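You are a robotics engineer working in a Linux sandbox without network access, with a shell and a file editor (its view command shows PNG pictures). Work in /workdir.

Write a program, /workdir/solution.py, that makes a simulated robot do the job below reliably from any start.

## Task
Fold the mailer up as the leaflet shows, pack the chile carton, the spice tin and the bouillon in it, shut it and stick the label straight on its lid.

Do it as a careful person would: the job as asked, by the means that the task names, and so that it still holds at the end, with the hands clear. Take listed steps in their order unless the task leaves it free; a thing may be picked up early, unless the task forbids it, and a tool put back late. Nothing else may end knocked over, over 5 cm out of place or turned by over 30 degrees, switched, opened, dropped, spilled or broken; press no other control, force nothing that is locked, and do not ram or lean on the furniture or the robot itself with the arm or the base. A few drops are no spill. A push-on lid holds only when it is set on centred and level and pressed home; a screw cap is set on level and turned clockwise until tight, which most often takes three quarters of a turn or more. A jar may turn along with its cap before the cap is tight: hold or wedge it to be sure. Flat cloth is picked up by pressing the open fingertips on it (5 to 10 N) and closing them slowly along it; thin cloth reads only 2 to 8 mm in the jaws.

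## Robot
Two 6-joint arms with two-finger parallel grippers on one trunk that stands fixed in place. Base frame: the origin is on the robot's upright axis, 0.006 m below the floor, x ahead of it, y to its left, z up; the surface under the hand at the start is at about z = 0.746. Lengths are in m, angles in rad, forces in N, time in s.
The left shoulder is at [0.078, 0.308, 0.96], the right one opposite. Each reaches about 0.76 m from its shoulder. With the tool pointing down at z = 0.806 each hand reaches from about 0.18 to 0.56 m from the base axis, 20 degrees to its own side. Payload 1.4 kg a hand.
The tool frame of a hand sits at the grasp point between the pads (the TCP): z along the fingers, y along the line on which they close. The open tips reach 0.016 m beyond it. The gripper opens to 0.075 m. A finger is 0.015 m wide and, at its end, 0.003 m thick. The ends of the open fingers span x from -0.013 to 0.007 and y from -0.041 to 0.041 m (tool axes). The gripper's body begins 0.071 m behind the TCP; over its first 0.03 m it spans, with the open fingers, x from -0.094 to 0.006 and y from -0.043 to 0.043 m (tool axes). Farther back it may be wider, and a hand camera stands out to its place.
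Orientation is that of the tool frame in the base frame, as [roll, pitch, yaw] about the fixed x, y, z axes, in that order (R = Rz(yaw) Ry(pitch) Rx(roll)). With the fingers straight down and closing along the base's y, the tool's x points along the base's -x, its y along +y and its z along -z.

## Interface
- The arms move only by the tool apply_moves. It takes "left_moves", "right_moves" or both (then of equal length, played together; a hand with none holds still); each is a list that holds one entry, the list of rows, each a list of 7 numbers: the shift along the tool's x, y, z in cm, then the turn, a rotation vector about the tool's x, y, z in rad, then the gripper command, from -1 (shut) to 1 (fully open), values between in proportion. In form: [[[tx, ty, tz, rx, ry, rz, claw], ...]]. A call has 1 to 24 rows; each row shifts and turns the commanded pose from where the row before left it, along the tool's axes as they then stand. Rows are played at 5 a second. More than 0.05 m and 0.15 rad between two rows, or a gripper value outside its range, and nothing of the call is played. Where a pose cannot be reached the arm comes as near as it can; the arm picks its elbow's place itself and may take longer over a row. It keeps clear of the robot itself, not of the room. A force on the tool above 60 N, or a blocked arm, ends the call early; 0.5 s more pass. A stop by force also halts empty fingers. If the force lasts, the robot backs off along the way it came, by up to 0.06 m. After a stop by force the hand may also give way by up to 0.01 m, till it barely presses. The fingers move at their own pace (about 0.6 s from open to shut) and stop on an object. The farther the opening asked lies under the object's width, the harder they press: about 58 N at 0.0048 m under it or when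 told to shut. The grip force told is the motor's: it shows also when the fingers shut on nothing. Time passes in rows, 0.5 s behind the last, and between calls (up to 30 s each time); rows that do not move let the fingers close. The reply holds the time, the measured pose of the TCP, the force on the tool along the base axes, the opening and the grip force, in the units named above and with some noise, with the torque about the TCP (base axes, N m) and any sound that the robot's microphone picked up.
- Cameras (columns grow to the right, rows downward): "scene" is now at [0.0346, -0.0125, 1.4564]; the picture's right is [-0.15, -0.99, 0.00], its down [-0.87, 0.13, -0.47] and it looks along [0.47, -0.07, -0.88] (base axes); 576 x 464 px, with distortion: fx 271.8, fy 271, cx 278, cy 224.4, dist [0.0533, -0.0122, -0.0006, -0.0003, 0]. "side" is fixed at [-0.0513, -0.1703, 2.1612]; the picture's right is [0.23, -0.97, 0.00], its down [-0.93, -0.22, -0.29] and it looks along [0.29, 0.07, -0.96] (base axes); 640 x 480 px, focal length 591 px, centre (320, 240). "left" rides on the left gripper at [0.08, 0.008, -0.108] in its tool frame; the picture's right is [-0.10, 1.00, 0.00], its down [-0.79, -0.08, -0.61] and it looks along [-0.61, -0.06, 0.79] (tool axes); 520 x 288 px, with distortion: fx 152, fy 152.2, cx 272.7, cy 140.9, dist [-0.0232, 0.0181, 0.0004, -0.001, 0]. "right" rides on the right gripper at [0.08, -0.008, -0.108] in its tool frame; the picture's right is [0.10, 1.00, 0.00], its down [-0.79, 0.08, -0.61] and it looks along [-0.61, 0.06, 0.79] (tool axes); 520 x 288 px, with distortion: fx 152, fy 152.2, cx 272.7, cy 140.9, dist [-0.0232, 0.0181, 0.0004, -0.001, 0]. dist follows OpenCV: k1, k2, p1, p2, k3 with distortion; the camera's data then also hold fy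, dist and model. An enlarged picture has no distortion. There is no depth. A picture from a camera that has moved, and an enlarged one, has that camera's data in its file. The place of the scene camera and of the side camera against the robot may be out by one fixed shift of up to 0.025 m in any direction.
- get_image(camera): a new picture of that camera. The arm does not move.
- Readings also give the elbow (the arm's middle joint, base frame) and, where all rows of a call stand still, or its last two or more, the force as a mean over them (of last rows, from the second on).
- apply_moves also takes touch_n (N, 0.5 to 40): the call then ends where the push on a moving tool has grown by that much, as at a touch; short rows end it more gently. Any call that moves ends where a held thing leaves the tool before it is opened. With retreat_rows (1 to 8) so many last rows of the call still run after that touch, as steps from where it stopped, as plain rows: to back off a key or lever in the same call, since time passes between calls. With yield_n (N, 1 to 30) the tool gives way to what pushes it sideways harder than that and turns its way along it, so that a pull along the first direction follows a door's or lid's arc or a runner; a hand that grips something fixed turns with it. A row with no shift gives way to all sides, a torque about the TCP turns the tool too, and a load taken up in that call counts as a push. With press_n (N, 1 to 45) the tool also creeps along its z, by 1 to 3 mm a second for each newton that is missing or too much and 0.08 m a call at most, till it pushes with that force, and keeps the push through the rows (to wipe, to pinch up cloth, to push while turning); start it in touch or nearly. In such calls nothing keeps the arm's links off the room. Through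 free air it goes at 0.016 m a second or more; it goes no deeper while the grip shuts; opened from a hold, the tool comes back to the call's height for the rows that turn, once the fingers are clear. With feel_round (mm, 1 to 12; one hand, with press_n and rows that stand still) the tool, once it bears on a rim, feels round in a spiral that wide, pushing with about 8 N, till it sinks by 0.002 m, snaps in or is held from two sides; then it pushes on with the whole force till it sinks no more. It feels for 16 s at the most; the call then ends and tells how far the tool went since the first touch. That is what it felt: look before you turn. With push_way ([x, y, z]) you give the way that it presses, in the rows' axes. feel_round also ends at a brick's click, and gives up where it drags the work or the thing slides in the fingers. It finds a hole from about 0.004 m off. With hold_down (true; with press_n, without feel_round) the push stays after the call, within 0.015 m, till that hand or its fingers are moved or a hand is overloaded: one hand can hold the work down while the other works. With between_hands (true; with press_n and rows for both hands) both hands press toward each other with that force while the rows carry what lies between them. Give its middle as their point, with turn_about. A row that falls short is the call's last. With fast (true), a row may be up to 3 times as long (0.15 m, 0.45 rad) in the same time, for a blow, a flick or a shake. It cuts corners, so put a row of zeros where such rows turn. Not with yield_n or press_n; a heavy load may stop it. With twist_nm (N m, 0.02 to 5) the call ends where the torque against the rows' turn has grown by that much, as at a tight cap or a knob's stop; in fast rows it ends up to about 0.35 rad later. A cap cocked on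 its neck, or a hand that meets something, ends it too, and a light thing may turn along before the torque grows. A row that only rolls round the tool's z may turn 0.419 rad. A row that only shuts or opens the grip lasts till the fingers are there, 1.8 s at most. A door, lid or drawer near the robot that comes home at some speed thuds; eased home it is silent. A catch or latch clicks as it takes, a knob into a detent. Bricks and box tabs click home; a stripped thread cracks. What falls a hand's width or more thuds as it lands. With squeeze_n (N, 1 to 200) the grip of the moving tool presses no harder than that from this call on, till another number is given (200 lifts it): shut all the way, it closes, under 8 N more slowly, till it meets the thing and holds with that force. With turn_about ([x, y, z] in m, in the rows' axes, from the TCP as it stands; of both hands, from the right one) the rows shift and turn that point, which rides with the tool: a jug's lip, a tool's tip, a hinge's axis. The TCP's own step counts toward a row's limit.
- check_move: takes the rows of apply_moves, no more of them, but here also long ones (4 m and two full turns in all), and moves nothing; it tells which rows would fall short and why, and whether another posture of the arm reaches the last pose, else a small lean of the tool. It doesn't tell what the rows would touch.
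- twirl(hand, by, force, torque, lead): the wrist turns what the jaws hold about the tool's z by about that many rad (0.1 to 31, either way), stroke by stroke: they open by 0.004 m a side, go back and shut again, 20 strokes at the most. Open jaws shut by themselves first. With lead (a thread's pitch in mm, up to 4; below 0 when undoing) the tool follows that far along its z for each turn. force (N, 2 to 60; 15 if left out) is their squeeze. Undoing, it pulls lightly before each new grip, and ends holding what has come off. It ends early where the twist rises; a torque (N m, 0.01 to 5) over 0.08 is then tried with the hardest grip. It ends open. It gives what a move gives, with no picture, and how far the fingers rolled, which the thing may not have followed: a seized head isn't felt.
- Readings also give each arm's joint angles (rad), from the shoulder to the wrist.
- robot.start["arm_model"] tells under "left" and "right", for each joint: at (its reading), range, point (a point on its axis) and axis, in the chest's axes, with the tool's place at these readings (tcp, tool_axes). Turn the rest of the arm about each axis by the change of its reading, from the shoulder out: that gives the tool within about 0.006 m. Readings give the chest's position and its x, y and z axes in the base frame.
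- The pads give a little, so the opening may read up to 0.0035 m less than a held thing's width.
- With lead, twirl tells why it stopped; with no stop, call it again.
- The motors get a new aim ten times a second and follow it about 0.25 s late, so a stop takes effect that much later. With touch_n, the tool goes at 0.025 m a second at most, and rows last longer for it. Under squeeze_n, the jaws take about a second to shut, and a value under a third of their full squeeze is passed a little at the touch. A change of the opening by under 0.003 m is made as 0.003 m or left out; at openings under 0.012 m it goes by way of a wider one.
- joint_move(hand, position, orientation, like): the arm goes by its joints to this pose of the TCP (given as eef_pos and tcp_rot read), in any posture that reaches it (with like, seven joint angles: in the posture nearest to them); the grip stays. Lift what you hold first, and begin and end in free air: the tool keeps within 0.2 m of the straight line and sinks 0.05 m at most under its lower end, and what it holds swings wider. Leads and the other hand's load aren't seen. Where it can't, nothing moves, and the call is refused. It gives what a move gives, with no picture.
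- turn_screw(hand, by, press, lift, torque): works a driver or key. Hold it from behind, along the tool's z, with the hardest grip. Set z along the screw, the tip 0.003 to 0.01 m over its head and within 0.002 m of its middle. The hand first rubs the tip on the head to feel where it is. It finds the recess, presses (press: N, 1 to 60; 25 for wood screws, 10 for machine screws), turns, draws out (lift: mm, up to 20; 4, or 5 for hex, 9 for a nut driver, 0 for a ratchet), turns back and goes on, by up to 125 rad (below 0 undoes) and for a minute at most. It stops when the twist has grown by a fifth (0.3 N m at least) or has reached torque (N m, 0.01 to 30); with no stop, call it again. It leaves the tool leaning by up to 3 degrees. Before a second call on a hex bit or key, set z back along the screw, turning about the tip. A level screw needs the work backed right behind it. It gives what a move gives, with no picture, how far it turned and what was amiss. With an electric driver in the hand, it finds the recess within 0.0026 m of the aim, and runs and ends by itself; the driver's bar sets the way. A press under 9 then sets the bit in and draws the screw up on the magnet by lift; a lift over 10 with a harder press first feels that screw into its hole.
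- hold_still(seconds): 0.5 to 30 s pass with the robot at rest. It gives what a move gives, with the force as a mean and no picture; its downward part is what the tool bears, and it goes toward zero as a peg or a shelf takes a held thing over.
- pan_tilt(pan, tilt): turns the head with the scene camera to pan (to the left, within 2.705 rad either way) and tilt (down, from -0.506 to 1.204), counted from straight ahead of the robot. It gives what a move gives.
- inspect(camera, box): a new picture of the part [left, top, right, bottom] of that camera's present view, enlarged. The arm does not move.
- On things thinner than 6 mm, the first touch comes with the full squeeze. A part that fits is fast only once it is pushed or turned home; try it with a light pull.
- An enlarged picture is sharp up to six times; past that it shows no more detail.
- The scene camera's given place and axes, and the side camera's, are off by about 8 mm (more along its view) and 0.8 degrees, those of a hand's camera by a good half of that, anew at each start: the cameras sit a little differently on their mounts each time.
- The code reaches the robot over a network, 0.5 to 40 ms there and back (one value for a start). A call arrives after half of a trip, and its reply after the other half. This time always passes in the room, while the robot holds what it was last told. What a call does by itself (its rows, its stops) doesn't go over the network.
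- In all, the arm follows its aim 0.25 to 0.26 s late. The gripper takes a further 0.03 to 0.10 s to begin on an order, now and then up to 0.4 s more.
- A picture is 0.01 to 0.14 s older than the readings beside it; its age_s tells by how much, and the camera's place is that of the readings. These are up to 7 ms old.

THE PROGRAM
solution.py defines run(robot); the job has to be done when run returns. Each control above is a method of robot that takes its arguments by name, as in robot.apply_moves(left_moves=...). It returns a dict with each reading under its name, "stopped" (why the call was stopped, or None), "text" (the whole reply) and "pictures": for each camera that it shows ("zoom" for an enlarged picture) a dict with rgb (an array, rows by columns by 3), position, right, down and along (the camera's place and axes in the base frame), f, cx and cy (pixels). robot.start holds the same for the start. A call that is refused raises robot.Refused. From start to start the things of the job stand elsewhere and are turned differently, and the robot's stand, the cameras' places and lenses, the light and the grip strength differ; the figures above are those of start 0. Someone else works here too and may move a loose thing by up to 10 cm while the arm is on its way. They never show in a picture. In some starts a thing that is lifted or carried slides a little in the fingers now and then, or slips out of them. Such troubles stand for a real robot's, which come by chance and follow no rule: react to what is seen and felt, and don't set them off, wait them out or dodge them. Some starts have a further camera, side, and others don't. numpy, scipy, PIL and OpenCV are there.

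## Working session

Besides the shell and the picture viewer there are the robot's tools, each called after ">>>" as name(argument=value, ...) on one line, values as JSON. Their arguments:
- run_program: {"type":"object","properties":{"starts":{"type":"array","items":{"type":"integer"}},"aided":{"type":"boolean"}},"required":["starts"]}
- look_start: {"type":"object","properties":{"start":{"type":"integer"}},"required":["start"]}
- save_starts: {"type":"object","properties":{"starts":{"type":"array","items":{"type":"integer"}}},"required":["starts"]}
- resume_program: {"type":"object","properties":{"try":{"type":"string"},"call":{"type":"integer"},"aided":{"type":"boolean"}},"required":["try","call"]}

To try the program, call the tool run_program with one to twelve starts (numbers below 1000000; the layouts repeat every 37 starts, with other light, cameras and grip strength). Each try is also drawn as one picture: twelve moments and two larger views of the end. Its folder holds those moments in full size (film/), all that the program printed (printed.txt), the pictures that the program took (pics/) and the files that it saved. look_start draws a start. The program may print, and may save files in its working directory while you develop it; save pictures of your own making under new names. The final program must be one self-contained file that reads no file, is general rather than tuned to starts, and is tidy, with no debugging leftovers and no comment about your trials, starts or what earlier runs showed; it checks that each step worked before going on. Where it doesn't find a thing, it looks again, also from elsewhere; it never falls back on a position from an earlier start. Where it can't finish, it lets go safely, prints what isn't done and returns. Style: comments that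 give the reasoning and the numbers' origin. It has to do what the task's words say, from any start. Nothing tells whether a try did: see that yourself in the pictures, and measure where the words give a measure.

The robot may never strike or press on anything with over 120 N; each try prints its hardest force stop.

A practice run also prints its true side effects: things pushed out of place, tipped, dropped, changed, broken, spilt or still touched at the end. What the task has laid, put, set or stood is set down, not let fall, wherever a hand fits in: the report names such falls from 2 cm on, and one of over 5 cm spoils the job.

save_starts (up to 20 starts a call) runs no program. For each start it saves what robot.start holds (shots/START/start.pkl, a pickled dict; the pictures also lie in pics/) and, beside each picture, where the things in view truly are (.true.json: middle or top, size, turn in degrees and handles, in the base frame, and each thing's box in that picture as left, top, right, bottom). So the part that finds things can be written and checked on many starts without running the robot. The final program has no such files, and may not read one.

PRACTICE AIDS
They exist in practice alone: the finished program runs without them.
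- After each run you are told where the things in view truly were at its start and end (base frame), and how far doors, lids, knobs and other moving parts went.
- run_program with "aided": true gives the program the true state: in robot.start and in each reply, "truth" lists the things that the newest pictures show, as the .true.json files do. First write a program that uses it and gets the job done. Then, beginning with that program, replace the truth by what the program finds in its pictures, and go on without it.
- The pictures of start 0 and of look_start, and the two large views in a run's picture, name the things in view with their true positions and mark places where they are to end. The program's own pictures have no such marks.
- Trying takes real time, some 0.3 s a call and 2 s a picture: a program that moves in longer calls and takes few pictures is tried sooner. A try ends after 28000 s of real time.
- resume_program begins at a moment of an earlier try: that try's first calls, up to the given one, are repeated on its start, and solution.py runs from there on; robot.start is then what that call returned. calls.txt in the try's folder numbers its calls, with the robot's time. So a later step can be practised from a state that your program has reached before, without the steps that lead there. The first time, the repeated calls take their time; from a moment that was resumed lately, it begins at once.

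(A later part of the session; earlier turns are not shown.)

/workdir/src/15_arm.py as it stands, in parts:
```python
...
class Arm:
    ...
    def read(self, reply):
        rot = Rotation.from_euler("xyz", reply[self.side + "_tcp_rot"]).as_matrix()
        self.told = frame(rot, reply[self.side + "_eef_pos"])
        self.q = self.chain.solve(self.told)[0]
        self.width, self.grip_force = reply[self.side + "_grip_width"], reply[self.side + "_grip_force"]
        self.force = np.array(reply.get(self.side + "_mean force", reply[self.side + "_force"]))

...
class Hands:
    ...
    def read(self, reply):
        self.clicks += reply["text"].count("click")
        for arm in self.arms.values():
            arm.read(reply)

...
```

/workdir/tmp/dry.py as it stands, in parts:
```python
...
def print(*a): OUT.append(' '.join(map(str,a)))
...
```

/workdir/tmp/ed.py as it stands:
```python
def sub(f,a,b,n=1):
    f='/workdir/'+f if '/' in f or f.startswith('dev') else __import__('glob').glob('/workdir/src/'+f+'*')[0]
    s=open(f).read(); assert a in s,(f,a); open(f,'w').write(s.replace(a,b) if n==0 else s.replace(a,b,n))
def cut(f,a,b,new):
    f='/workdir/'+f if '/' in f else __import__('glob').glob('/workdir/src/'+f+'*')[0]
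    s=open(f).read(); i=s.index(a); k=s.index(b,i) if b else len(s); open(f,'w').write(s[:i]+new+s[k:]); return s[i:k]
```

```bash
cd /workdir && wc -l src/*.py && cat src/60_lid.py
```

```text
    10 src/05_doc.py
   131 src/10_kin.py
   239 src/15_arm.py
   142 src/20_see.py
   127 src/25_blank.py
    95 src/30_mailer.py
   180 src/35_plan.py
   199 src/40_eyes.py
   222 src/45_move.py
   221 src/47_job.py
    97 src/48_slide.py
   277 src/49_packs.py
   135 src/49_place.py
   453 src/50_fold.py
   178 src/60_lid.py
   190 src/65_label.py
    27 src/70_run.py
  2923 total
# ------------------------------------------------------------------- the lid

def flap_turn(job, arm, name, farthest, rest, **free):
    """Take a flap of the lid between the fingers and turn it: a push against its unbroken crease would fold the lid instead."""
    mailer = job.mailer

    def make(x, lean, y=291, give=0):
        def at(angle, off=0, load=0, **more):
            folds = {name: angle, "lid": mailer.angles["lid"] - give * load}
            rot = turn(EZ, -arm.sign * lean * DEG) @ pointing(-EY, arm.sign * EX)
            pose = mailer.pose @ mailer.folded(folds)[name] @ frame(rot, np.array([arm.sign * x, y, 0]) * MM)
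            # The tuck flap would take the lid along, so that is pushed back meanwhile, by `give` degrees.
            return Step(pose @ frame(pos=-off * MM * EZ), mailer.way((give and 2.2 + give / 13) * load * EY), folds=folds, **more)

        now = mailer.angles[name]
        *turning, last = (at(angle, load=1, opening=0) for angle in np.linspace(now + 30, farthest + 6 * fold.tries, 4))
        return [at(now, 55, opening=0.06), at(now), *turning, *last.held(5), at(rest), at(rest, opening=0.04, rows=4), at(rest, 55)]

    def play(job, arm, steps):
        job.move(arm, steps[:1])
        job.grip(arm, 30)
        job.move(arm, steps[1:])
        arm.holding = False

    fold = Fold(arm, make, {name: 70}, {name: rest}, rest - 12, play, lean=(70, 30, 90), **free)
    return fold


def wing_push(job, arm):
    """Push a wing farther round by its middle. It is to rest square: under 85 degrees it would catch on the side wall,
    and over 100 it would come down on the packs."""
    mailer, name = job.mailer, arm.side + " lid wing"

    def make(**leans):
        def behind(angle, load=0.0, off=0):
            # The lid gives way to the push, and the finger has to follow or it would slide past the crease.
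            folds = {name: angle, "lid": mailer.angles["lid"] + load * np.interp(angle, (60, 95, 150), (9, 0, -7 - deeper))}
            wing = mailer.folded(folds)[name]
            at = carry(wing, np.array([arm.sign * np.interp(angle, (40, 100), (134, 129)), 200, -6]) * MM) / MM
            return Step(mailer.hand(at, swayed(arm, leans, angle / 160), (0, 0, off)), mailer.way(2.2 * load * wing[:3, 2]), 0,
                        3, folds | {name: max(angle, now)})

        now = mailer.angles[name]
        deeper = min(0.6 * fold.tries, 1.2) * np.clip(87 - now, 0, 16)       # a degree of the lid makes about one of the wing's rest
        *pushes, last = (behind(angle, min((angle - now) / 35, 1)) for angle in np.linspace(now + 15, 158, 7))
        return [behind(now - 25, off=45), behind(now - 25), *pushes, *last.held(8), behind(125, 0.4), behind(75), behind(70, off=45)]

    def play(job, arm, steps):
        job.move(arm, steps)
        fold.least = max(90 - 3 * fold.tries, 82)      # the pictures tell a wing's angle only to some degrees

    fold = Fold(arm, make, {name: 12}, {name: 90}, 95, play, **swaying(out=(55, 20, 85), back=(0, -25, 45), spin=(0, -90, 130)))
    return fold


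def lid_flaps(job):
    # Resting at about 64 degrees, the tuck flap will press on the front wall from within and so hold the lid shut.
    flap = job.easiest(flap_turn(job, arm, "tuck flap", 115, 64, x=(55, 0, 62), give=(10, 1, 20)) for arm in (job.right, job.left))[1]
    for arm, first in ((job.other(flap.arm), []), (flap.arm, [flap])):      # once bent, the flap is in the holding arm's way
        wing = flap_turn(job, arm, arm.side + " lid wing", 68, 40, x=(126, 122, 130), y=(212, 200, 222))
        # The front wall is locked by now: holding it with a lean outward would tip the box.
        fold_in_turn(job, partial(by_front_wall, upright=91, force=20), *first, wing, wing_push(job, arm))


def flap_guide(job, arm):
    """Bring the lid down with its corner between the open fingers: the rear tip bears on the lid and the front one bends the
    tuck flap. The flap's end comes level with the front wall at 64 degrees of the lid, and passes behind it if bent by over 103."""
    mailer = job.mailer
    now, rest = mailer.angles["lid"], mailer.angles["tuck flap"]

    def make(x, out):
        def on(lid, flap, behind, ahead, off=0, gap=None):
            """The tips are `behind` and `ahead` of the crease, the front one maybe `off` the flap; or the rear one is a `gap` from it."""
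            folds = {"lid": lid, "tuck flap": flap}
            top, face = (mailer.folded(folds)[name] for name in folds)
            rear, front = (carry(panel, np.array([arm.sign * x, 259 + y, -1.5 - z]) * MM) for panel, y, z in ((top, -behind, 0), (face, ahead, off)))
            gap = rear - front if gap is None else gap
            # The pushes that balance both creases (N m): the flap's takes 0.08 and 0.0025 a degree, the lid's 0.01 a degree up to 0.3,
            # and more as the wings begin to rub.
            on_flap = 0 if off else (0.08 + 0.0025 * (flap - rest)) / (ahead * MM)
            moment = min(0.01 * (lid - now), 0.3) + np.interp(lid, (45, 70), (0, 0.15))
            on_lid = max(moment / MM - on_flap * (ahead + polar(129.5, flap)[0]), 0) / (129.5 - behind)
            rot = turn(EX, np.arctan2(gap[2], gap[1])) @ leaning(arm, out, 0, 90)
            return Step(mailer.hand((front + gap / 2) / MM, rot, (6, 0, 0)), mailer.way(on_lid * top[:3, 2] + on_flap * face[:3, 2]),
                        np.linalg.norm(gap), 3, folds)

        # At first the front tip works alone, and the lid follows by about half of what the flap is bent.
        first, second = (on(max(now, min(now + lid, 54)), rest + flap, 0, 44, off, 0.066 * EY) for lid, flap, off in ((0, 0, 2), (10, 24, 0)))
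        bending = [on(max(lid, now, min(now + 22, 54)), *more) for lid, *more in (
            (22, 100, 20, 44), (30, 103, 24, 45), (38, 106, 28, 45), (44, 112, 32, 44), (50, 118, 37, 42), (56, 120, 40, 41),
            (62, 120, 40, 39), (68, 118, 40, 37), (74, 111, 40, 34))]
        shut = on(92, 90, 20, 0, 20)
        return [*moved([first], 0.03 * EZ), first, second, *bending, on(78, 100, 35, 15, 15),
                *Step(shut.pose, -11 * EZ, shut.opening, 8, shut.folds).held(8), shut, *moved([shut], 0.05 * EZ)]

    return Manoeuvre(arm, make, {"tuck flap": 45, "lid": 45, "front wall": 12}, x=(15, -10, 55), out=(25, 0, 50))


def stop_finger(job, arm, end, x):
    """Set the shut fingers against the front wall (`end` is -1) or the back wall (1), in line with a push that would slide the box."""
    def make(x, out, back, spin):
        return [Step(job.mailer.hand((x, end * y, z), leaning(arm, out, back, spin)), opening=0, rows=3) for y, z in ((90, 75), (90, 44), (71, 44))]

    return Manoeuvre(arm, make, dict.fromkeys(("lid", "back wall", "front wall"), 25),
                     x=(x, x - 25, x + 25), out=(40, 0, 75), back=(10 - 10 * end, -20, 45), spin=(70, -90, 130))


def lid_press(job, arm):
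    """Press the lid's front edge down."""
    def make(x, out, back, spin):
        above, on, down, off = (job.mailer.hand((arm.sign * x, *at), leaning(arm, out, back, spin)) for at in (
            (-42, 140), (-48, 85), (-50, 65), (-50, 140)))
        return [Step(above, opening=0), Step(on, -4 * EZ, rows=8, folds={"lid": 82}), Step(down, rows=6, folds={"lid": 92}),
                *Step(down, -11 * EZ, rows=3, folds={"lid": 92}).held(8), Step(down, NO_PUSH, rows=3, folds={"lid": 92}), Step(off, rows=5)]

    return Manoeuvre(arm, make, dict.fromkeys(PANELS, 15), x=(0, -10, 60), out=(10, 0, 50), back=(5, -10, 35), spin=(20, -60, 130))


def tuck_in(job):
    """The box is light: the guiding hand first draws it forward and later pushes it back, unless the other hand is in the way."""
    def guided(steps, end, later=[]):
        above, near, on = job.steps_for(stop_finger(job, other, end, arm.sign * guide.settings["x"]), [Step(arm.goal), *steps, *later])
        job.reach(other, above)
        job.move(other, [near, on], rest=0)
        axes, leads[other] = mailer.pose[:3, :3].T, np.zeros(3)
        for step in steps:
            job.bear_on({arm: step, other: on}, {arm: np.diag((0.6, 1, 1)) @ axes, other: axes[1:2]}, leads)
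            if np.linalg.norm((step.pose - arm.pose)[:3, 3]) > 0.014 and np.linalg.norm(leads[arm]) > 0.025:
                raise Trouble("the lid has caught on a wall")
        for step in later:
            job.rub({arm: step, other: on})
        job.move(other, [near], rest=0)

    guide, mailer, leads = job.easiest(flap_guide(job, arm) for arm in (job.right, job.left))[1], job.mailer, {}
    arm, other, before = guide.arm, job.other(guide.arm), mailer.angles["lid"]
    job.reach(arm, guide.steps()[0])
    job.look_if_still()
    steps, job.steadying = guide.steps(), other
    job.move(arm, steps[:1])
    job.hands.settle(arm)
    change = next(count for count, step in enumerate(steps[1:], 2) if step.folds["lid"] >= 38)      # only then is there room behind the lid
    try:
        job.move(arm, steps[1:2], rest=0)
        if change > 2:
            guided(steps[2:change], -1)
            job.park(other)
            job.look()
            mailer.angles |= steps[change - 1].folds
            steps = guide.steps()
        guided(steps[change:12], 1, steps[12:])
    except Trouble:     # the lid's corner is still between the fingers, and would be dragged along
        job.rub({arm: Step(arm.pose, NO_PUSH, 0.075, 4)})
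        job.rub({arm: Step(frame(steps[0].pose[:3, :3], (*arm.pose[:2, 3], job.room.table + 0.24)), rows=12)})
        mailer.angles |= {"lid": max(before, 0.55 * mailer.angles["lid"]), "tuck flap": 70}
        raise
    mailer.angles |= {"lid": 91, "tuck flap": 90}


def keep_shut(job):
    """The pictures tell the lid's angle only to some degrees, so it is pressed at least once."""
    press = job.easiest(lid_press(job, arm) for arm in (job.left, job.right))[1]
    insist(job, "shut the lid", lambda: press.performed and job.mailer.angles["lid"] > 86, lambda: job.perform(press), ["lid"])


def shutting(job):
    def attempt():
        if job.mailer.angles["lid"] < 25:      # farther down, the lid covers the front wall by which the mailer is held
            lid_flaps(job)
        tuck_in(job)

    # Unless the flap holds it from within, the lid springs back to about 60 degrees.
    insist(job, "tuck in the flap", lambda: job.mailer.angles["lid"] > 76, attempt, ["lid", "tuck flap"], tries=4)
    job.hiding = []
    job.covered |= {"tuck flap", "left lid wing", "right lid wing"}
    job.mailer.angles |= {"left lid wing": 90, "right lid wing": 90}
    keep_shut(job)
```

```bash
cd /workdir && cat src/70_run.py && cat exp/full.py && cat mk && cat dev.py
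```

```text
# ------------------------------------------------------------- the whole job

STAGES = {"finding the things": getting_ready, "the front wall": front_wall, "the back wall": back_wall, "the ears": ears,
          "the side walls": sides, "packing": packing, "shutting the lid": shutting, "the label": labelling}


def carry_out(job, stage):
    """Each stage begins by seeing what is left to do, so one that fails may be begun anew."""
    try:
        stage(job)
    except Trouble as trouble:
        print(f"Trying once more: {trouble}.")
        job.withdraw(job.left, job.right)
        stage(job)


def run(robot):
    job, todo = Job(robot), dict(STAGES)
    try:
        for name, stage in STAGES.items():
            carry_out(job, stage)
            del todo[name]
    except (Trouble, robot.Refused) as trouble:
        print(f"Giving up: {trouble}. Not done: {', '.join(todo)}.")
    for arm in (job.left, job.right):
        with suppress(Trouble):
            job.withdraw(arm)
@hook(None,'label_offset')
def _(old,j):
    r=old(j); say('label offset',None if r is None else ints(r*(1000,1000,1/DEG))); return r
def run(robot):
    import functools
    phases(begin(robot), *[functools.wraps(s)(lambda j,s=s: carry_out(j,s)) for s in STAGES.values()])
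@hook(None,'lid_flaps')
def _(old,j): old(j); checkpoint('lid_flaps')
#!/bin/bash
cat src/[0-9]*.py dev.py "$@" > solution.py && python3 -c "import ast;ast.parse(open('solution.py').read())"; rm -f tmp/a.png tmp/b.png
# ---------------------------------------------------------------- dev helpers
import pickle, os, time, sys, io, traceback
from PIL import Image
cv2.setNumThreads(1)
np.set_printoptions(precision=4, suppress=True, linewidth=170)
class D:
    job=None; T0=None; M0=None; k=0; out=None; truth={}; seen={}; dry=False; use_truth=False; quiet=False; keep=True; t0=time.process_time()
def say(*a,loud=False):
    t=' '.join(' '.join(str(x) for x in a).split())
    if D.dry or loud: print(t)
    if not D.dry:
        D.out=D.out or open('log.txt','w'); D.out.write(t+'\n'); D.out.flush()
def extra(r): return [l for l in r['text'].split('\n') if l and not l.startswith(('time:','left_','right_','chest ','head pan','stops so far')) and 'joints allow' not in l]
class Rec:
    def __init__(s, robot, n=0):
        s.r = robot; s.start = robot.start; s.Refused = robot.Refused; s.n = n; s.last = robot.start; s.note(s.start)
    def note(s,r):
        if 'time' in r: s.time=r['time']
        for t in r.get('truth',()): D.truth[t['name']]=t|{'n':s.n}
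    def __getattr__(s, name):
        def f(**k):
            try: r = getattr(s.r, name)(**k)
            except s.Refused as e: say('!! refused',s.n,name,e); raise
            if name=='check_move': return r
            s.n += 1; s.last = r; s.note(r); e=extra(r)
            if e and name not in ('get_image','inspect','pan_tilt'): say('!!',s.n,where(),*e)
            return r
        return f
def where():
    f=sys._getframe(1)
    while f and ('job' not in f.f_locals or f.f_code.co_name[0]=='<'): f=f.f_back
    return f.f_code.co_name if f else ''
SHORT={'front wall':'F','back wall':'B','lid':'lid','tuck flap':'tuck'}
for _s in SIDES:
    for _a,_b in (('front ear','fe'),('back ear','be'),('outer wall','o'),('wall top','t'),('inner wall','i'),('lid wing','w')): SHORT[_s+' '+_a]=_s[0].upper()+_b
def read_pose(r,s): return frame(Rotation.from_euler('xyz',r[s+'_tcp_rot']).as_matrix(), r[s+'_eef_pos'])
def ints(v,k=1): return ','.join(str(int(round(x*k))) for x in v)
def changed(k,v):
    if isinstance(v,str) and D.seen.get(k)==v or not isinstance(v,str) and abs(D.seen.get(k,0)-v)<(1 if abs(v)<4 else 2.5): return False
    D.seen[k]=v; return True
def tru():
    t=D.truth; out=[]
    for n in ('mailer',*PACKS,'label','label feeder'):
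        if n in t:
            m=t[n]; M=f"{n.split()[-1][:3].upper()}{ints(m['centre'],1000)}/{m['yaw']:.0f}/{m['tilt']}"
            if changed(n,M): out.append(M)
    return ' '.join(out+[f"{b}{t['mailer '+a]['now']:.{int(abs(t['mailer '+a]['now'])<4)}f}" for a,b in SHORT.items() if 'mailer '+a in t and changed(b,t['mailer '+a]['now'])])
def TM():
    t=D.truth; c=np.array(t['mailer']['centre']); a=[t['mailer']['yaw']*DEG]
    for n,o in (('right outer wall',0),('left outer wall',np.pi),('back wall',-np.pi/2),('front wall',np.pi/2)):
        if t.get('mailer '+n,{}).get('n')==t['mailer']['n']: d=t['mailer '+n]['pivot']-c; a.append(a[0]+wrap(np.arctan2(d[1],d[0])+o-a[0]))
    return frame(turn(EZ,np.mean(a)),c)
def true_pose(n):
    t=D.truth[n]; return D.M0@inverse(D.T0)@(TM() if n=='mailer' else frame(turn(EZ,t['yaw']*DEG),t['centre']))
def show(tag,arms):
    j=D.job; M=j.mailer.pose; f=lambda T:carry(inverse(M),T[:3,3])*1000; r=j.hands.robot
    say(r.n,tag,*[f"{a.side[0]}{ints(f(a.goal))} e{ints(f(a.pose)-f(a.goal))} f{ints(a.force@M[:3,:3])}"+(f" w{a.width*1000:.1f}/{r.last[a.side+'_grip_force']:.0f}" if a.width>.001 and r.last.get(a.side+'_grip_force',0)>1.5 else '') for a in arms],'|',tru())
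def save_pic(rgb,name=None):
    im=np.ascontiguousarray(rgb); n=D.job.hands.robot.n; cv2.putText(im,str(n),(5,25),0,.8,(255,255,0),2); D.k+=1; Image.fromarray(im).save(name or f's{D.k:02d}.png')
def snap(arm=None,at=(0,20,30),w=260):
    j=D.job; v=j.eyes.view(arm,None if arm and w==260 else carry(j.mailer.pose,np.array(at)*MM)+w*MM*BALL); save_pic(np.uint8(np.clip(v.rgb*220,0,255)))
def hook(owner,name):
    def deco(f):
        old=getattr(owner,name) if owner else globals()[name]; g=lambda *a,**k:f(old,*a,**k)
        setattr(owner,name,g) if owner else globals().__setitem__(name,g)
    return deco
@hook(Hands,'move')
def _(old,s,paths,**k):
    st=old(s,paths,**k)
    if not D.dry and (st or not k.get('by_joints')): show(where(),paths)
    elif not D.dry and (t:=tru()): say(s.robot.n,where(),'travel |',t)
    return st
@hook(Mover,'plan')
def _(old,s,m,beside=None):
    t=time.process_time(); c=old(s,m,beside)
    if m.free and c>8 and (D.dry or not D.quiet): say('plan',m.arm.side[0],getattr(m.make,'func',m.make).__qualname__.replace('.<locals>.make',''),' '.join(f'{k}={v:.2g}' if abs(v)<1 else f'{k}={v:.0f}' for k,v in m.settings.items()),'|',*[f'{SHORT.get(k,k)}:{v:.0f}' for k,v in s.strains(m.arm,m.steps(),m.touch,beside).items() if v>1],f'({time.process_time()-t:.0f}s)')
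    return c
@hook(Mover,'easiest')
def _(old,s,ms):
    D.quiet=True; c,m=old(s,ms); D.quiet=False
    if not D.dry and c>5: say('easiest',m.arm.side[0],getattr(m.make,'func',m.make).__qualname__.split('.')[0],ints(m.settings.values()),*[f'{SHORT.get(k,k)}:{v:.0f}' for k,v in s.strains(m.arm,m.steps(),m.touch).items() if v>1])
    return c,m
@hook(None,'choose_work_place')
def _(old,*a): T=old(*a); t=ints(place_of(T)*(100,100,1/DEG)); changed('place',t) and say('place',t); return T
_print=print
def print(*a,**k):
    if not D.dry and str(a[0]).strip() and sys._getframe(1).f_code.co_name!='say': say('>>',*a)
    _print(*a,**k)
@hook(Mover,'clear_way')
def _(old,s,arm,pose,o):
    w=old(s,arm,pose,o); S=s.way_strains(arm,[arm.aim,*w,arm.roughly(pose)[0]],o)
    if S.max()>max(S[0],S[-1])+5 or S.max()>30: say('travel strain',where(),arm.side[0],ints([S[0],S.max(),S[-1]]),*[f'{SHORT.get(k,k)}:{v:.0f}' for k,v in s.strains(arm,[Step(pose,opening=o)]).items() if v>9])
    return w
D.lags={}
@hook(Mover,'travel')
def _(old,s,arm,*a,**k):
    old(s,arm,*a,**k)
    if k.get('rest',0)>=2 and not D.dry: D.lags.setdefault(arm.side,[]).append((arm.chain.solve(arm.command)[0]-arm.q,arm.way,arm.q,arm.weight_torques(arm.q))); pickle.dump(D.lags,open('lags.pkl','wb'))
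@hook(Job,'recheck')
def _(old,s,name,camera=None,*a,**k):
    ok=old(s,name,camera,*a,**k); e=''
    if ok and name in D.truth and D.M0 is not None: T=s.room.things[name].pose; G=inverse(true_pose(name))@T; e=f'err {ints(G[:3,3],1000)}/{wrap(place_of(G)[2]/DEG,180):.0f}'
    if not D.dry: say(s.hands.robot.n,'recheck',name,camera and camera.side,ok,f'{D.match:.2f}',e)
    return ok
@hook(None,'likeness')
def _(old,*a): D.match=old(*a); return D.match
@hook(None,'seek_leaflet')
def _(old,*a): r=old(*a); say('leaflet',f'{r[0]:.2f}',ints(r[1].pose[:3,3],1000)); return r
@hook(None,'fit_errors')
def _(old,shots,*a):
    M=old(shots,*a); say('calibrated on',len(shots),'shots')
    if 'mailer' in D.truth: D.M0,D.T0=M,TM(); say('gauge',ints(place_of(inverse(D.T0)@M)*(1000,1000,1/DEG)),round((M-D.T0)[2,3]*1000))
    return M
@hook(None,'fit_mailer')
def _(old,views,mailer,creases,unsure):
    t=time.process_time(); match,seen=old(views,mailer,creases,unsure); n=D.job.hands.robot.n; e=[]; true=None
    if D.M0 is not None and D.job.room.slack==0 and D.truth['mailer']['n']>n-len(views):
        true=Mailer(true_pose('mailer'),{k:D.truth['mailer '+k]['now'] for k in SHORT if 'mailer '+k in D.truth}); g=place_of(inverse(true.pose)@seen.pose)*(1000,1000,1/DEG)
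        if np.abs(g*(1,1,3)).max()>1.5: e.append(f'{g[0]:.1f},{g[1]:.1f}/{g[2]:.1f}')
        tot=lambda m,k:m.angles[k]+m.angles[k.replace('inner wall','wall top')]*('inner' in k)
        e+=[f'{SHORT[k]}{tot(true,k):.0f}{tot(seen,k)-tot(true,k):+.0f}' for k in creases if abs(tot(seen,k)-tot(true,k))>(2 if 'wall' in k else 4)]
    if e or match<.93: say(n,'look',f'{match:.2f}',*e)
    if true is None: say(n,'seen',f'{match:.2f}',ints(place_of(seen.pose)*(1000,1000,1/DEG)),*[f'{SHORT[k]}{seen.angles[k]:.0f}' for k in creases if changed('s'+k,seen.angles[k])])
    if D.keep:
        d=[dict(view.__dict__,rgb=cv2.imencode('.png',np.uint8(np.round(view.rgb*(view.white+1))))[1],open=cv2.imencode('.png',np.uint8(view.open*255))[1]) for view in views]
        pickle.dump((d,mailer.__dict__,creases,unsure,true and true.__dict__),open(f'look{n:03d}.pkl','wb'))
    if D.use_truth and true:
        for k in SIDES: true.angles[k+' wall top']=true.angles[k+' inner wall']=(true.angles[k+' wall top']+true.angles[k+' inner wall'])/2
        return 1,true
    return match,seen
class _P(pickle.Pickler):
    def persistent_id(s,o):
        if isinstance(o,Rec): return 'robot'
        if isinstance(o,type) and globals().get(o.__name__) is o and o is not Rotation: return o.__name__
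def checkpoint(name):
    j=D.job; r=j.hands.robot
    for v in j.eyes.whole.values(): v.rgb=v.open=None
    if not D.dry: _P(open(name+'.pkl','wb')).dump((j,r.n,D.M0,D.T0,D.truth))
    say(f'== {name} call {r.n} t{r.time:.0f} cpu{time.process_time()-D.t0:.0f}')
def begin(robot,path=None):
    r=Rec(robot)
    if not path: D.job=Job(r); return D.job
    u=pickle.Unpickler(open('/workdir/runs/'+path+'.pkl','rb')); u.persistent_load=lambda k:r if k=='robot' else globals()[k]
    D.job,r.n,D.M0,D.T0,t=u.load(); D.truth=t|D.truth; D.job.__dict__.setdefault('seen_angles',dict(D.job.mailer.angles)); D.job.__dict__.setdefault('hiding',[grid_mm((-85,85),(-50,55),(0,22))]*('packing' in path or 'lid_flaps' in path)); return D.job
def phases(job,*fs):
    try:
        for f in fs: f(job); checkpoint(f.__name__)
    except Exception: say('FAIL',repr(sys.exc_info()[1]),*[f'{f.name}:{f.lineno}' for f in traceback.extract_tb(sys.exc_info()[2]) if f.name[0] not in '_<'][-5:])
    try: snap()
    except Exception: pass
    print(' '*3000)
def sync(j):
    j.mailer.pose=true_pose('mailer'); j.mailer.angles|={k:D.truth['mailer '+k]['now'] for k in SHORT if 'mailer '+k in D.truth}; j.seen_angles=dict(j.mailer.angles)
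def jump(robot,path,n):
    j=begin(robot,path); j.hands.robot.n=n; j.hands.robot.note(robot.start); j.hands.read(robot.start)
    for a in (j.left,j.right): a.claw=claw_for(a.width); j.hands.restate(a)
    for c in (None,j.left,j.right): j.eyes.view(c)
    sync(j)
    for k in PACKS: j.room.things[k]=Block(true_pose(k),PACKS[k])
    if j.work_place is None: j.work_place=j.mailer.pose
    return j
def A(k): return D.truth['mailer '+k]['now']
```

```bash
cd /workdir && grep -n "wing\|Lw" runs/096_start74/log.txt | cut -c1-170 | head -50; sed -n '/^class Fold/,/^def by_front_wall/p' src/50_fold.py | head -120
```

```text
111:246 start_back_wall r27,-81,84 e-1,4,4 f0,0,-1 l-77,223,72 e-1,-1,-1 f0,-4,2 | MAI405,53,756/-90/7 F84 Lw1.5 Ro0.8 Rt1.2
114:249 hold r0,10,3 e3,-3,-6 f2,-2,24 | MAI407,57,748/-90/0 B11 lid5 Lw3.3
116:252 start_back_wall l-170,181,88 e-2,-3,-6 f-1,4,-3 | MAI407,58,748/-90/0 B26 lid0.5 Lw1.4
228:plan l pack_lowering lean=16 | lid:14 tuck:15 Lw:3 (1s)
231:plan l pack_lowering lean=16 | lid:14 tuck:12 Lw:3 (1s)
309:564 play l-158,14,166 e1,1,1 f1,2,0 | MAI398,-2,748/-89/0 TIN399,-5,758/-177/0 Lw37
310:572 play l-149,23,156 e0,0,-5 f1,0,-2 | MAI405,-13,748/-92/0 CAR414,45,758/-4/0 TIN406,-15,758/179/0 BOU420,-72,757/177/0 lid-2.8 Lw57
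319:592 play l-147,20,159 e-1,-2,-4 f0,0,-2 | MAI412,-18,748/-94/0 CAR423,40,758/-6/0 TIN412,-20,758/177/0 BOU424,-78,757/175/0 lid-7 Lw73
414:>> While trying to tuck in the flap: could not fold the left lid wing.
421:796 play l-149,25,157 e-3,1,-2 f1,0,-2 | MAI414,-11,748/-91/0 CAR417,51,758/-4/0 TIN408,-10,758/179/0 BOU422,-70,757/177/0 Lw91
491:909 look 0.95 Lw91-10 Rw91-15
class Fold(Manoeuvre):
    """A manoeuvre that is to leave some creases at these angles; the first of them at no less than `least`."""

    def __init__(self, arm, make, touch, leaves, least, play=Job.move, **free):
        super().__init__(arm, make, touch, **free)
        self.leaves, self.least, self.play, self.crease = leaves, least, play, next(iter(leaves))
        self.tries = 0
        self.secure = lambda: True      # what else has to hold


def swaying(**leans):
    """Settings for a hand's lean at the start of a manoeuvre and at its end."""
    return leans | {"last_" + name: value for name, value in leans.items()}


def swayed(arm, leans, share):
    share = np.clip(share, 0, 1)
    return leaning(arm, *((1 - share) * leans[name] + share * leans["last_" + name] for name in ("out", "back", "spin")))


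def pressing(x, y, force, height=0):
    """A way to hold the mailer: pressed on the table, where that is clear of the other hand's steps."""
    def hold(job, arm, beside):
        def make(x, y, out, back, spin):
            above, near, on = (job.mailer.hand((x, y, height + z), leaning(arm, out, back, spin)) for z in (30, 10, 3))
            return [Step(above, opening=0), Step(near, rows=2), Step(on, rows=3), Step(on, counter - force * EZ)]

        # The table's friction alone takes only about 9 N, so the hold also pulls against half of the other hand's push.
        pushes = np.array([NO_PUSH] + [step.push for step in beside if step.push is not None])
        counter = (pushes.max(0) + pushes.min(0)) * (-0.5, -0.5, 0)
        touch = dict.fromkeys(PANELS, 15) if height else {}
        *steps, last = job.steps_for(Manoeuvre(arm, make, touch, x=x, y=y, out=(30, 0, 42), back=(15, -15, 35), spin=(0, -90, 130)), beside)
        job.reach(arm, steps[0])
        job.move(arm, steps[1:], rest=0)
        if arm.pose[2, 3] > arm.goal[2, 3] + 0.012:
            raise Trouble("something is in the holding hand's way")
        # The robot calls a press that needs too great a lead "blocked" and lets off: then press less.
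        for less in (0, 5, 10):
            if not job.hands.move({arm: Step(arm.goal, last.push + less * EZ, rows=4)}):
                break

    return hold


def fold_in_turn(job, hold, *folds):
    """Make some folds with one hand while the other holds the mailer."""
    mailer, arm = job.mailer, folds[0].arm

    def left_to_do():
        return [fold for fold in folds if mailer.angles[fold.crease] < fold.least or not fold.secure()]

    def attempt():
        making_room(job)
        todo, before, steps = left_to_do(), dict(mailer.angles), []
        for fold in todo:
            steps += job.steps_for(fold)
            mailer.angles |= fold.leaves
        mailer.angles = before
        job.steadying = job.other(arm)
        hold(job, job.steadying, steps)
        job.look_if_still()
        for fold in todo:
            first, *steps = job.steps_for(fold)
            job.reach(arm, first)
            fold.tries += 1
            fold.play(job, arm, steps)
            mailer.angles |= fold.leaves
            job.park(arm)
            if fold is not todo[-1]:
                job.look(fold.leaves)
            if fold in left_to_do():
                break

    insist(job, "fold the " + " and the ".join(dict.fromkeys(fold.crease for fold in folds)), lambda: not left_to_do(), attempt,
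           [name for fold in folds for name in fold.leaves], tries=7 + len(folds))


def prise(job, arm, edge, lift, tries):
    """The tip is blunt and cannot wedge under flat card. So it lifts the edge by friction, by `lift` mm, and eases off:
    the crease's own friction then keeps the edge a good mm off the table, which is enough for the tip.
    Tells how far the table and the edge were felt to be from where they were expected."""
    def go(*steps, rest=0):
        job.move(arm, moved(steps, felt), rest=rest)
        return (arm.pose - arm.goal)[:3, 3]

    def slide_in(rise, inward_force, upward_force):
        """The table's friction may hold the tip short of the edge: then it bears down less and less."""
        floor = arm.pose[2, 3]
        for upward_force in np.arange(upward_force, 7, 1.5):
            lag = go(edge.step(0, rise, (inward_force, upward_force)), rest=1)
            if lag @ inward > -0.5 * MM or arm.pose[2, 3] > floor + 2 * MM:
                break

    felt, inward, rise = np.zeros(3), job.mailer.way(edge.inward), -1
    felt += (go(edge.step(-3 - tries, 8), edge.step(-2 - tries, -2, (0, -1)), rest=2) - 2 * MM) * EZ
    slide_in(rise, 3.5, 0 if tries % 2 else -3)       # in some postures the tip rises as it goes in
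    top = arm.pose[2, 3] + lift * MM
    while rise < lift + 8 and (short := (top - arm.pose[2, 3]) / MM) > 0.5:      # the joints stick, so go by the readings
        rise += max(short, 1.2)
        lag = go(edge.step(0, rise, (3.5, 0), rows=2))
    felt += np.clip(lag @ inward - 2 * MM, -4 * MM, 2 * MM) * inward
    go(edge.step(0, rise, rows=8), edge.step(-4.5, rise, rows=4), edge.step(-3.5, -2, (0, -1)))
    slide_in(-2, 5, -1)
    return felt


def push_along(job, arm, steps):
    """Work against a spring of uncertain force. Where the hand falls short it pushes harder from then on,
    by the 0.2 N a mm with which the arms give way."""
    more = 0
    for step in steps:
        for _ in range(3):
            job.move(arm, [Step(step.pose, step.push + more * unit(step.push), rows=step.rows)])
            short = (step.pose - arm.pose)[:3, 3] @ unit(step.push) / MM
            if short < 2.5:
                break
            more += 0.2 * min(short, 6)
        if short < -22:      # nothing takes up the push
            raise Trouble("the finger has run ahead and may have slipped off")
```

```bash
cd /workdir && python3 - <<'E'
exec(open('tmp/ed.py').read())
sub('60',"deeper = min(0.6 * fold.tries, 1.2) * np.clip(87 - now, 0, 16)       # a degree","deeper = (0, 0.6, 0, 1)[fold.tries % 4] * np.clip(87 - now, 0, 16)      # a degree")
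E
./mk exp/full.py && python3 -c "
for s in range(80,160): print(s, s%37, end=' | ')"
```

```text
80 6 | 81 7 | 82 8 | 83 9 | 84 10 | 85 11 | 86 12 | 87 13 | 88 14 | 89 15 | 90 16 | 91 17 | 92 18 | 93 19 | 94 20 | 95 21 | 96 22 | 97 23 | 98 24 | 99 25 | 100 26 | 101 27 | 102 28 | 103 29 | 104 30 | 105 31 | 106 32 | 107 33 | 108 34 | 109 35 | 110 36 | 111 0 | 112 1 | 113 2 | 114 3 | 115 4 | 116 5 | 117 6 | 118 7 | 119 8 | 120 9 | 121 10 | 122 11 | 123 12 | 124 13 | 125 14 | 126 15 | 127 16 | 128 17 | 129 18 | 130 19 | 131 20 | 132 21 | 133 22 | 134 23 | 135 24 | 136 25 | 137 26 | 138 27 | 139 28 | 140 29 | 141 30 | 142 31 | 143 32 | 144 33 | 145 34 | 146 35 | 147 36 | 148 0 | 149 1 | 150 2 | 151 3 | 152 4 | 153 5 | 154 6 | 155 7 | 156 8 | 157 9 | 158 10 | 159 11 | 
```

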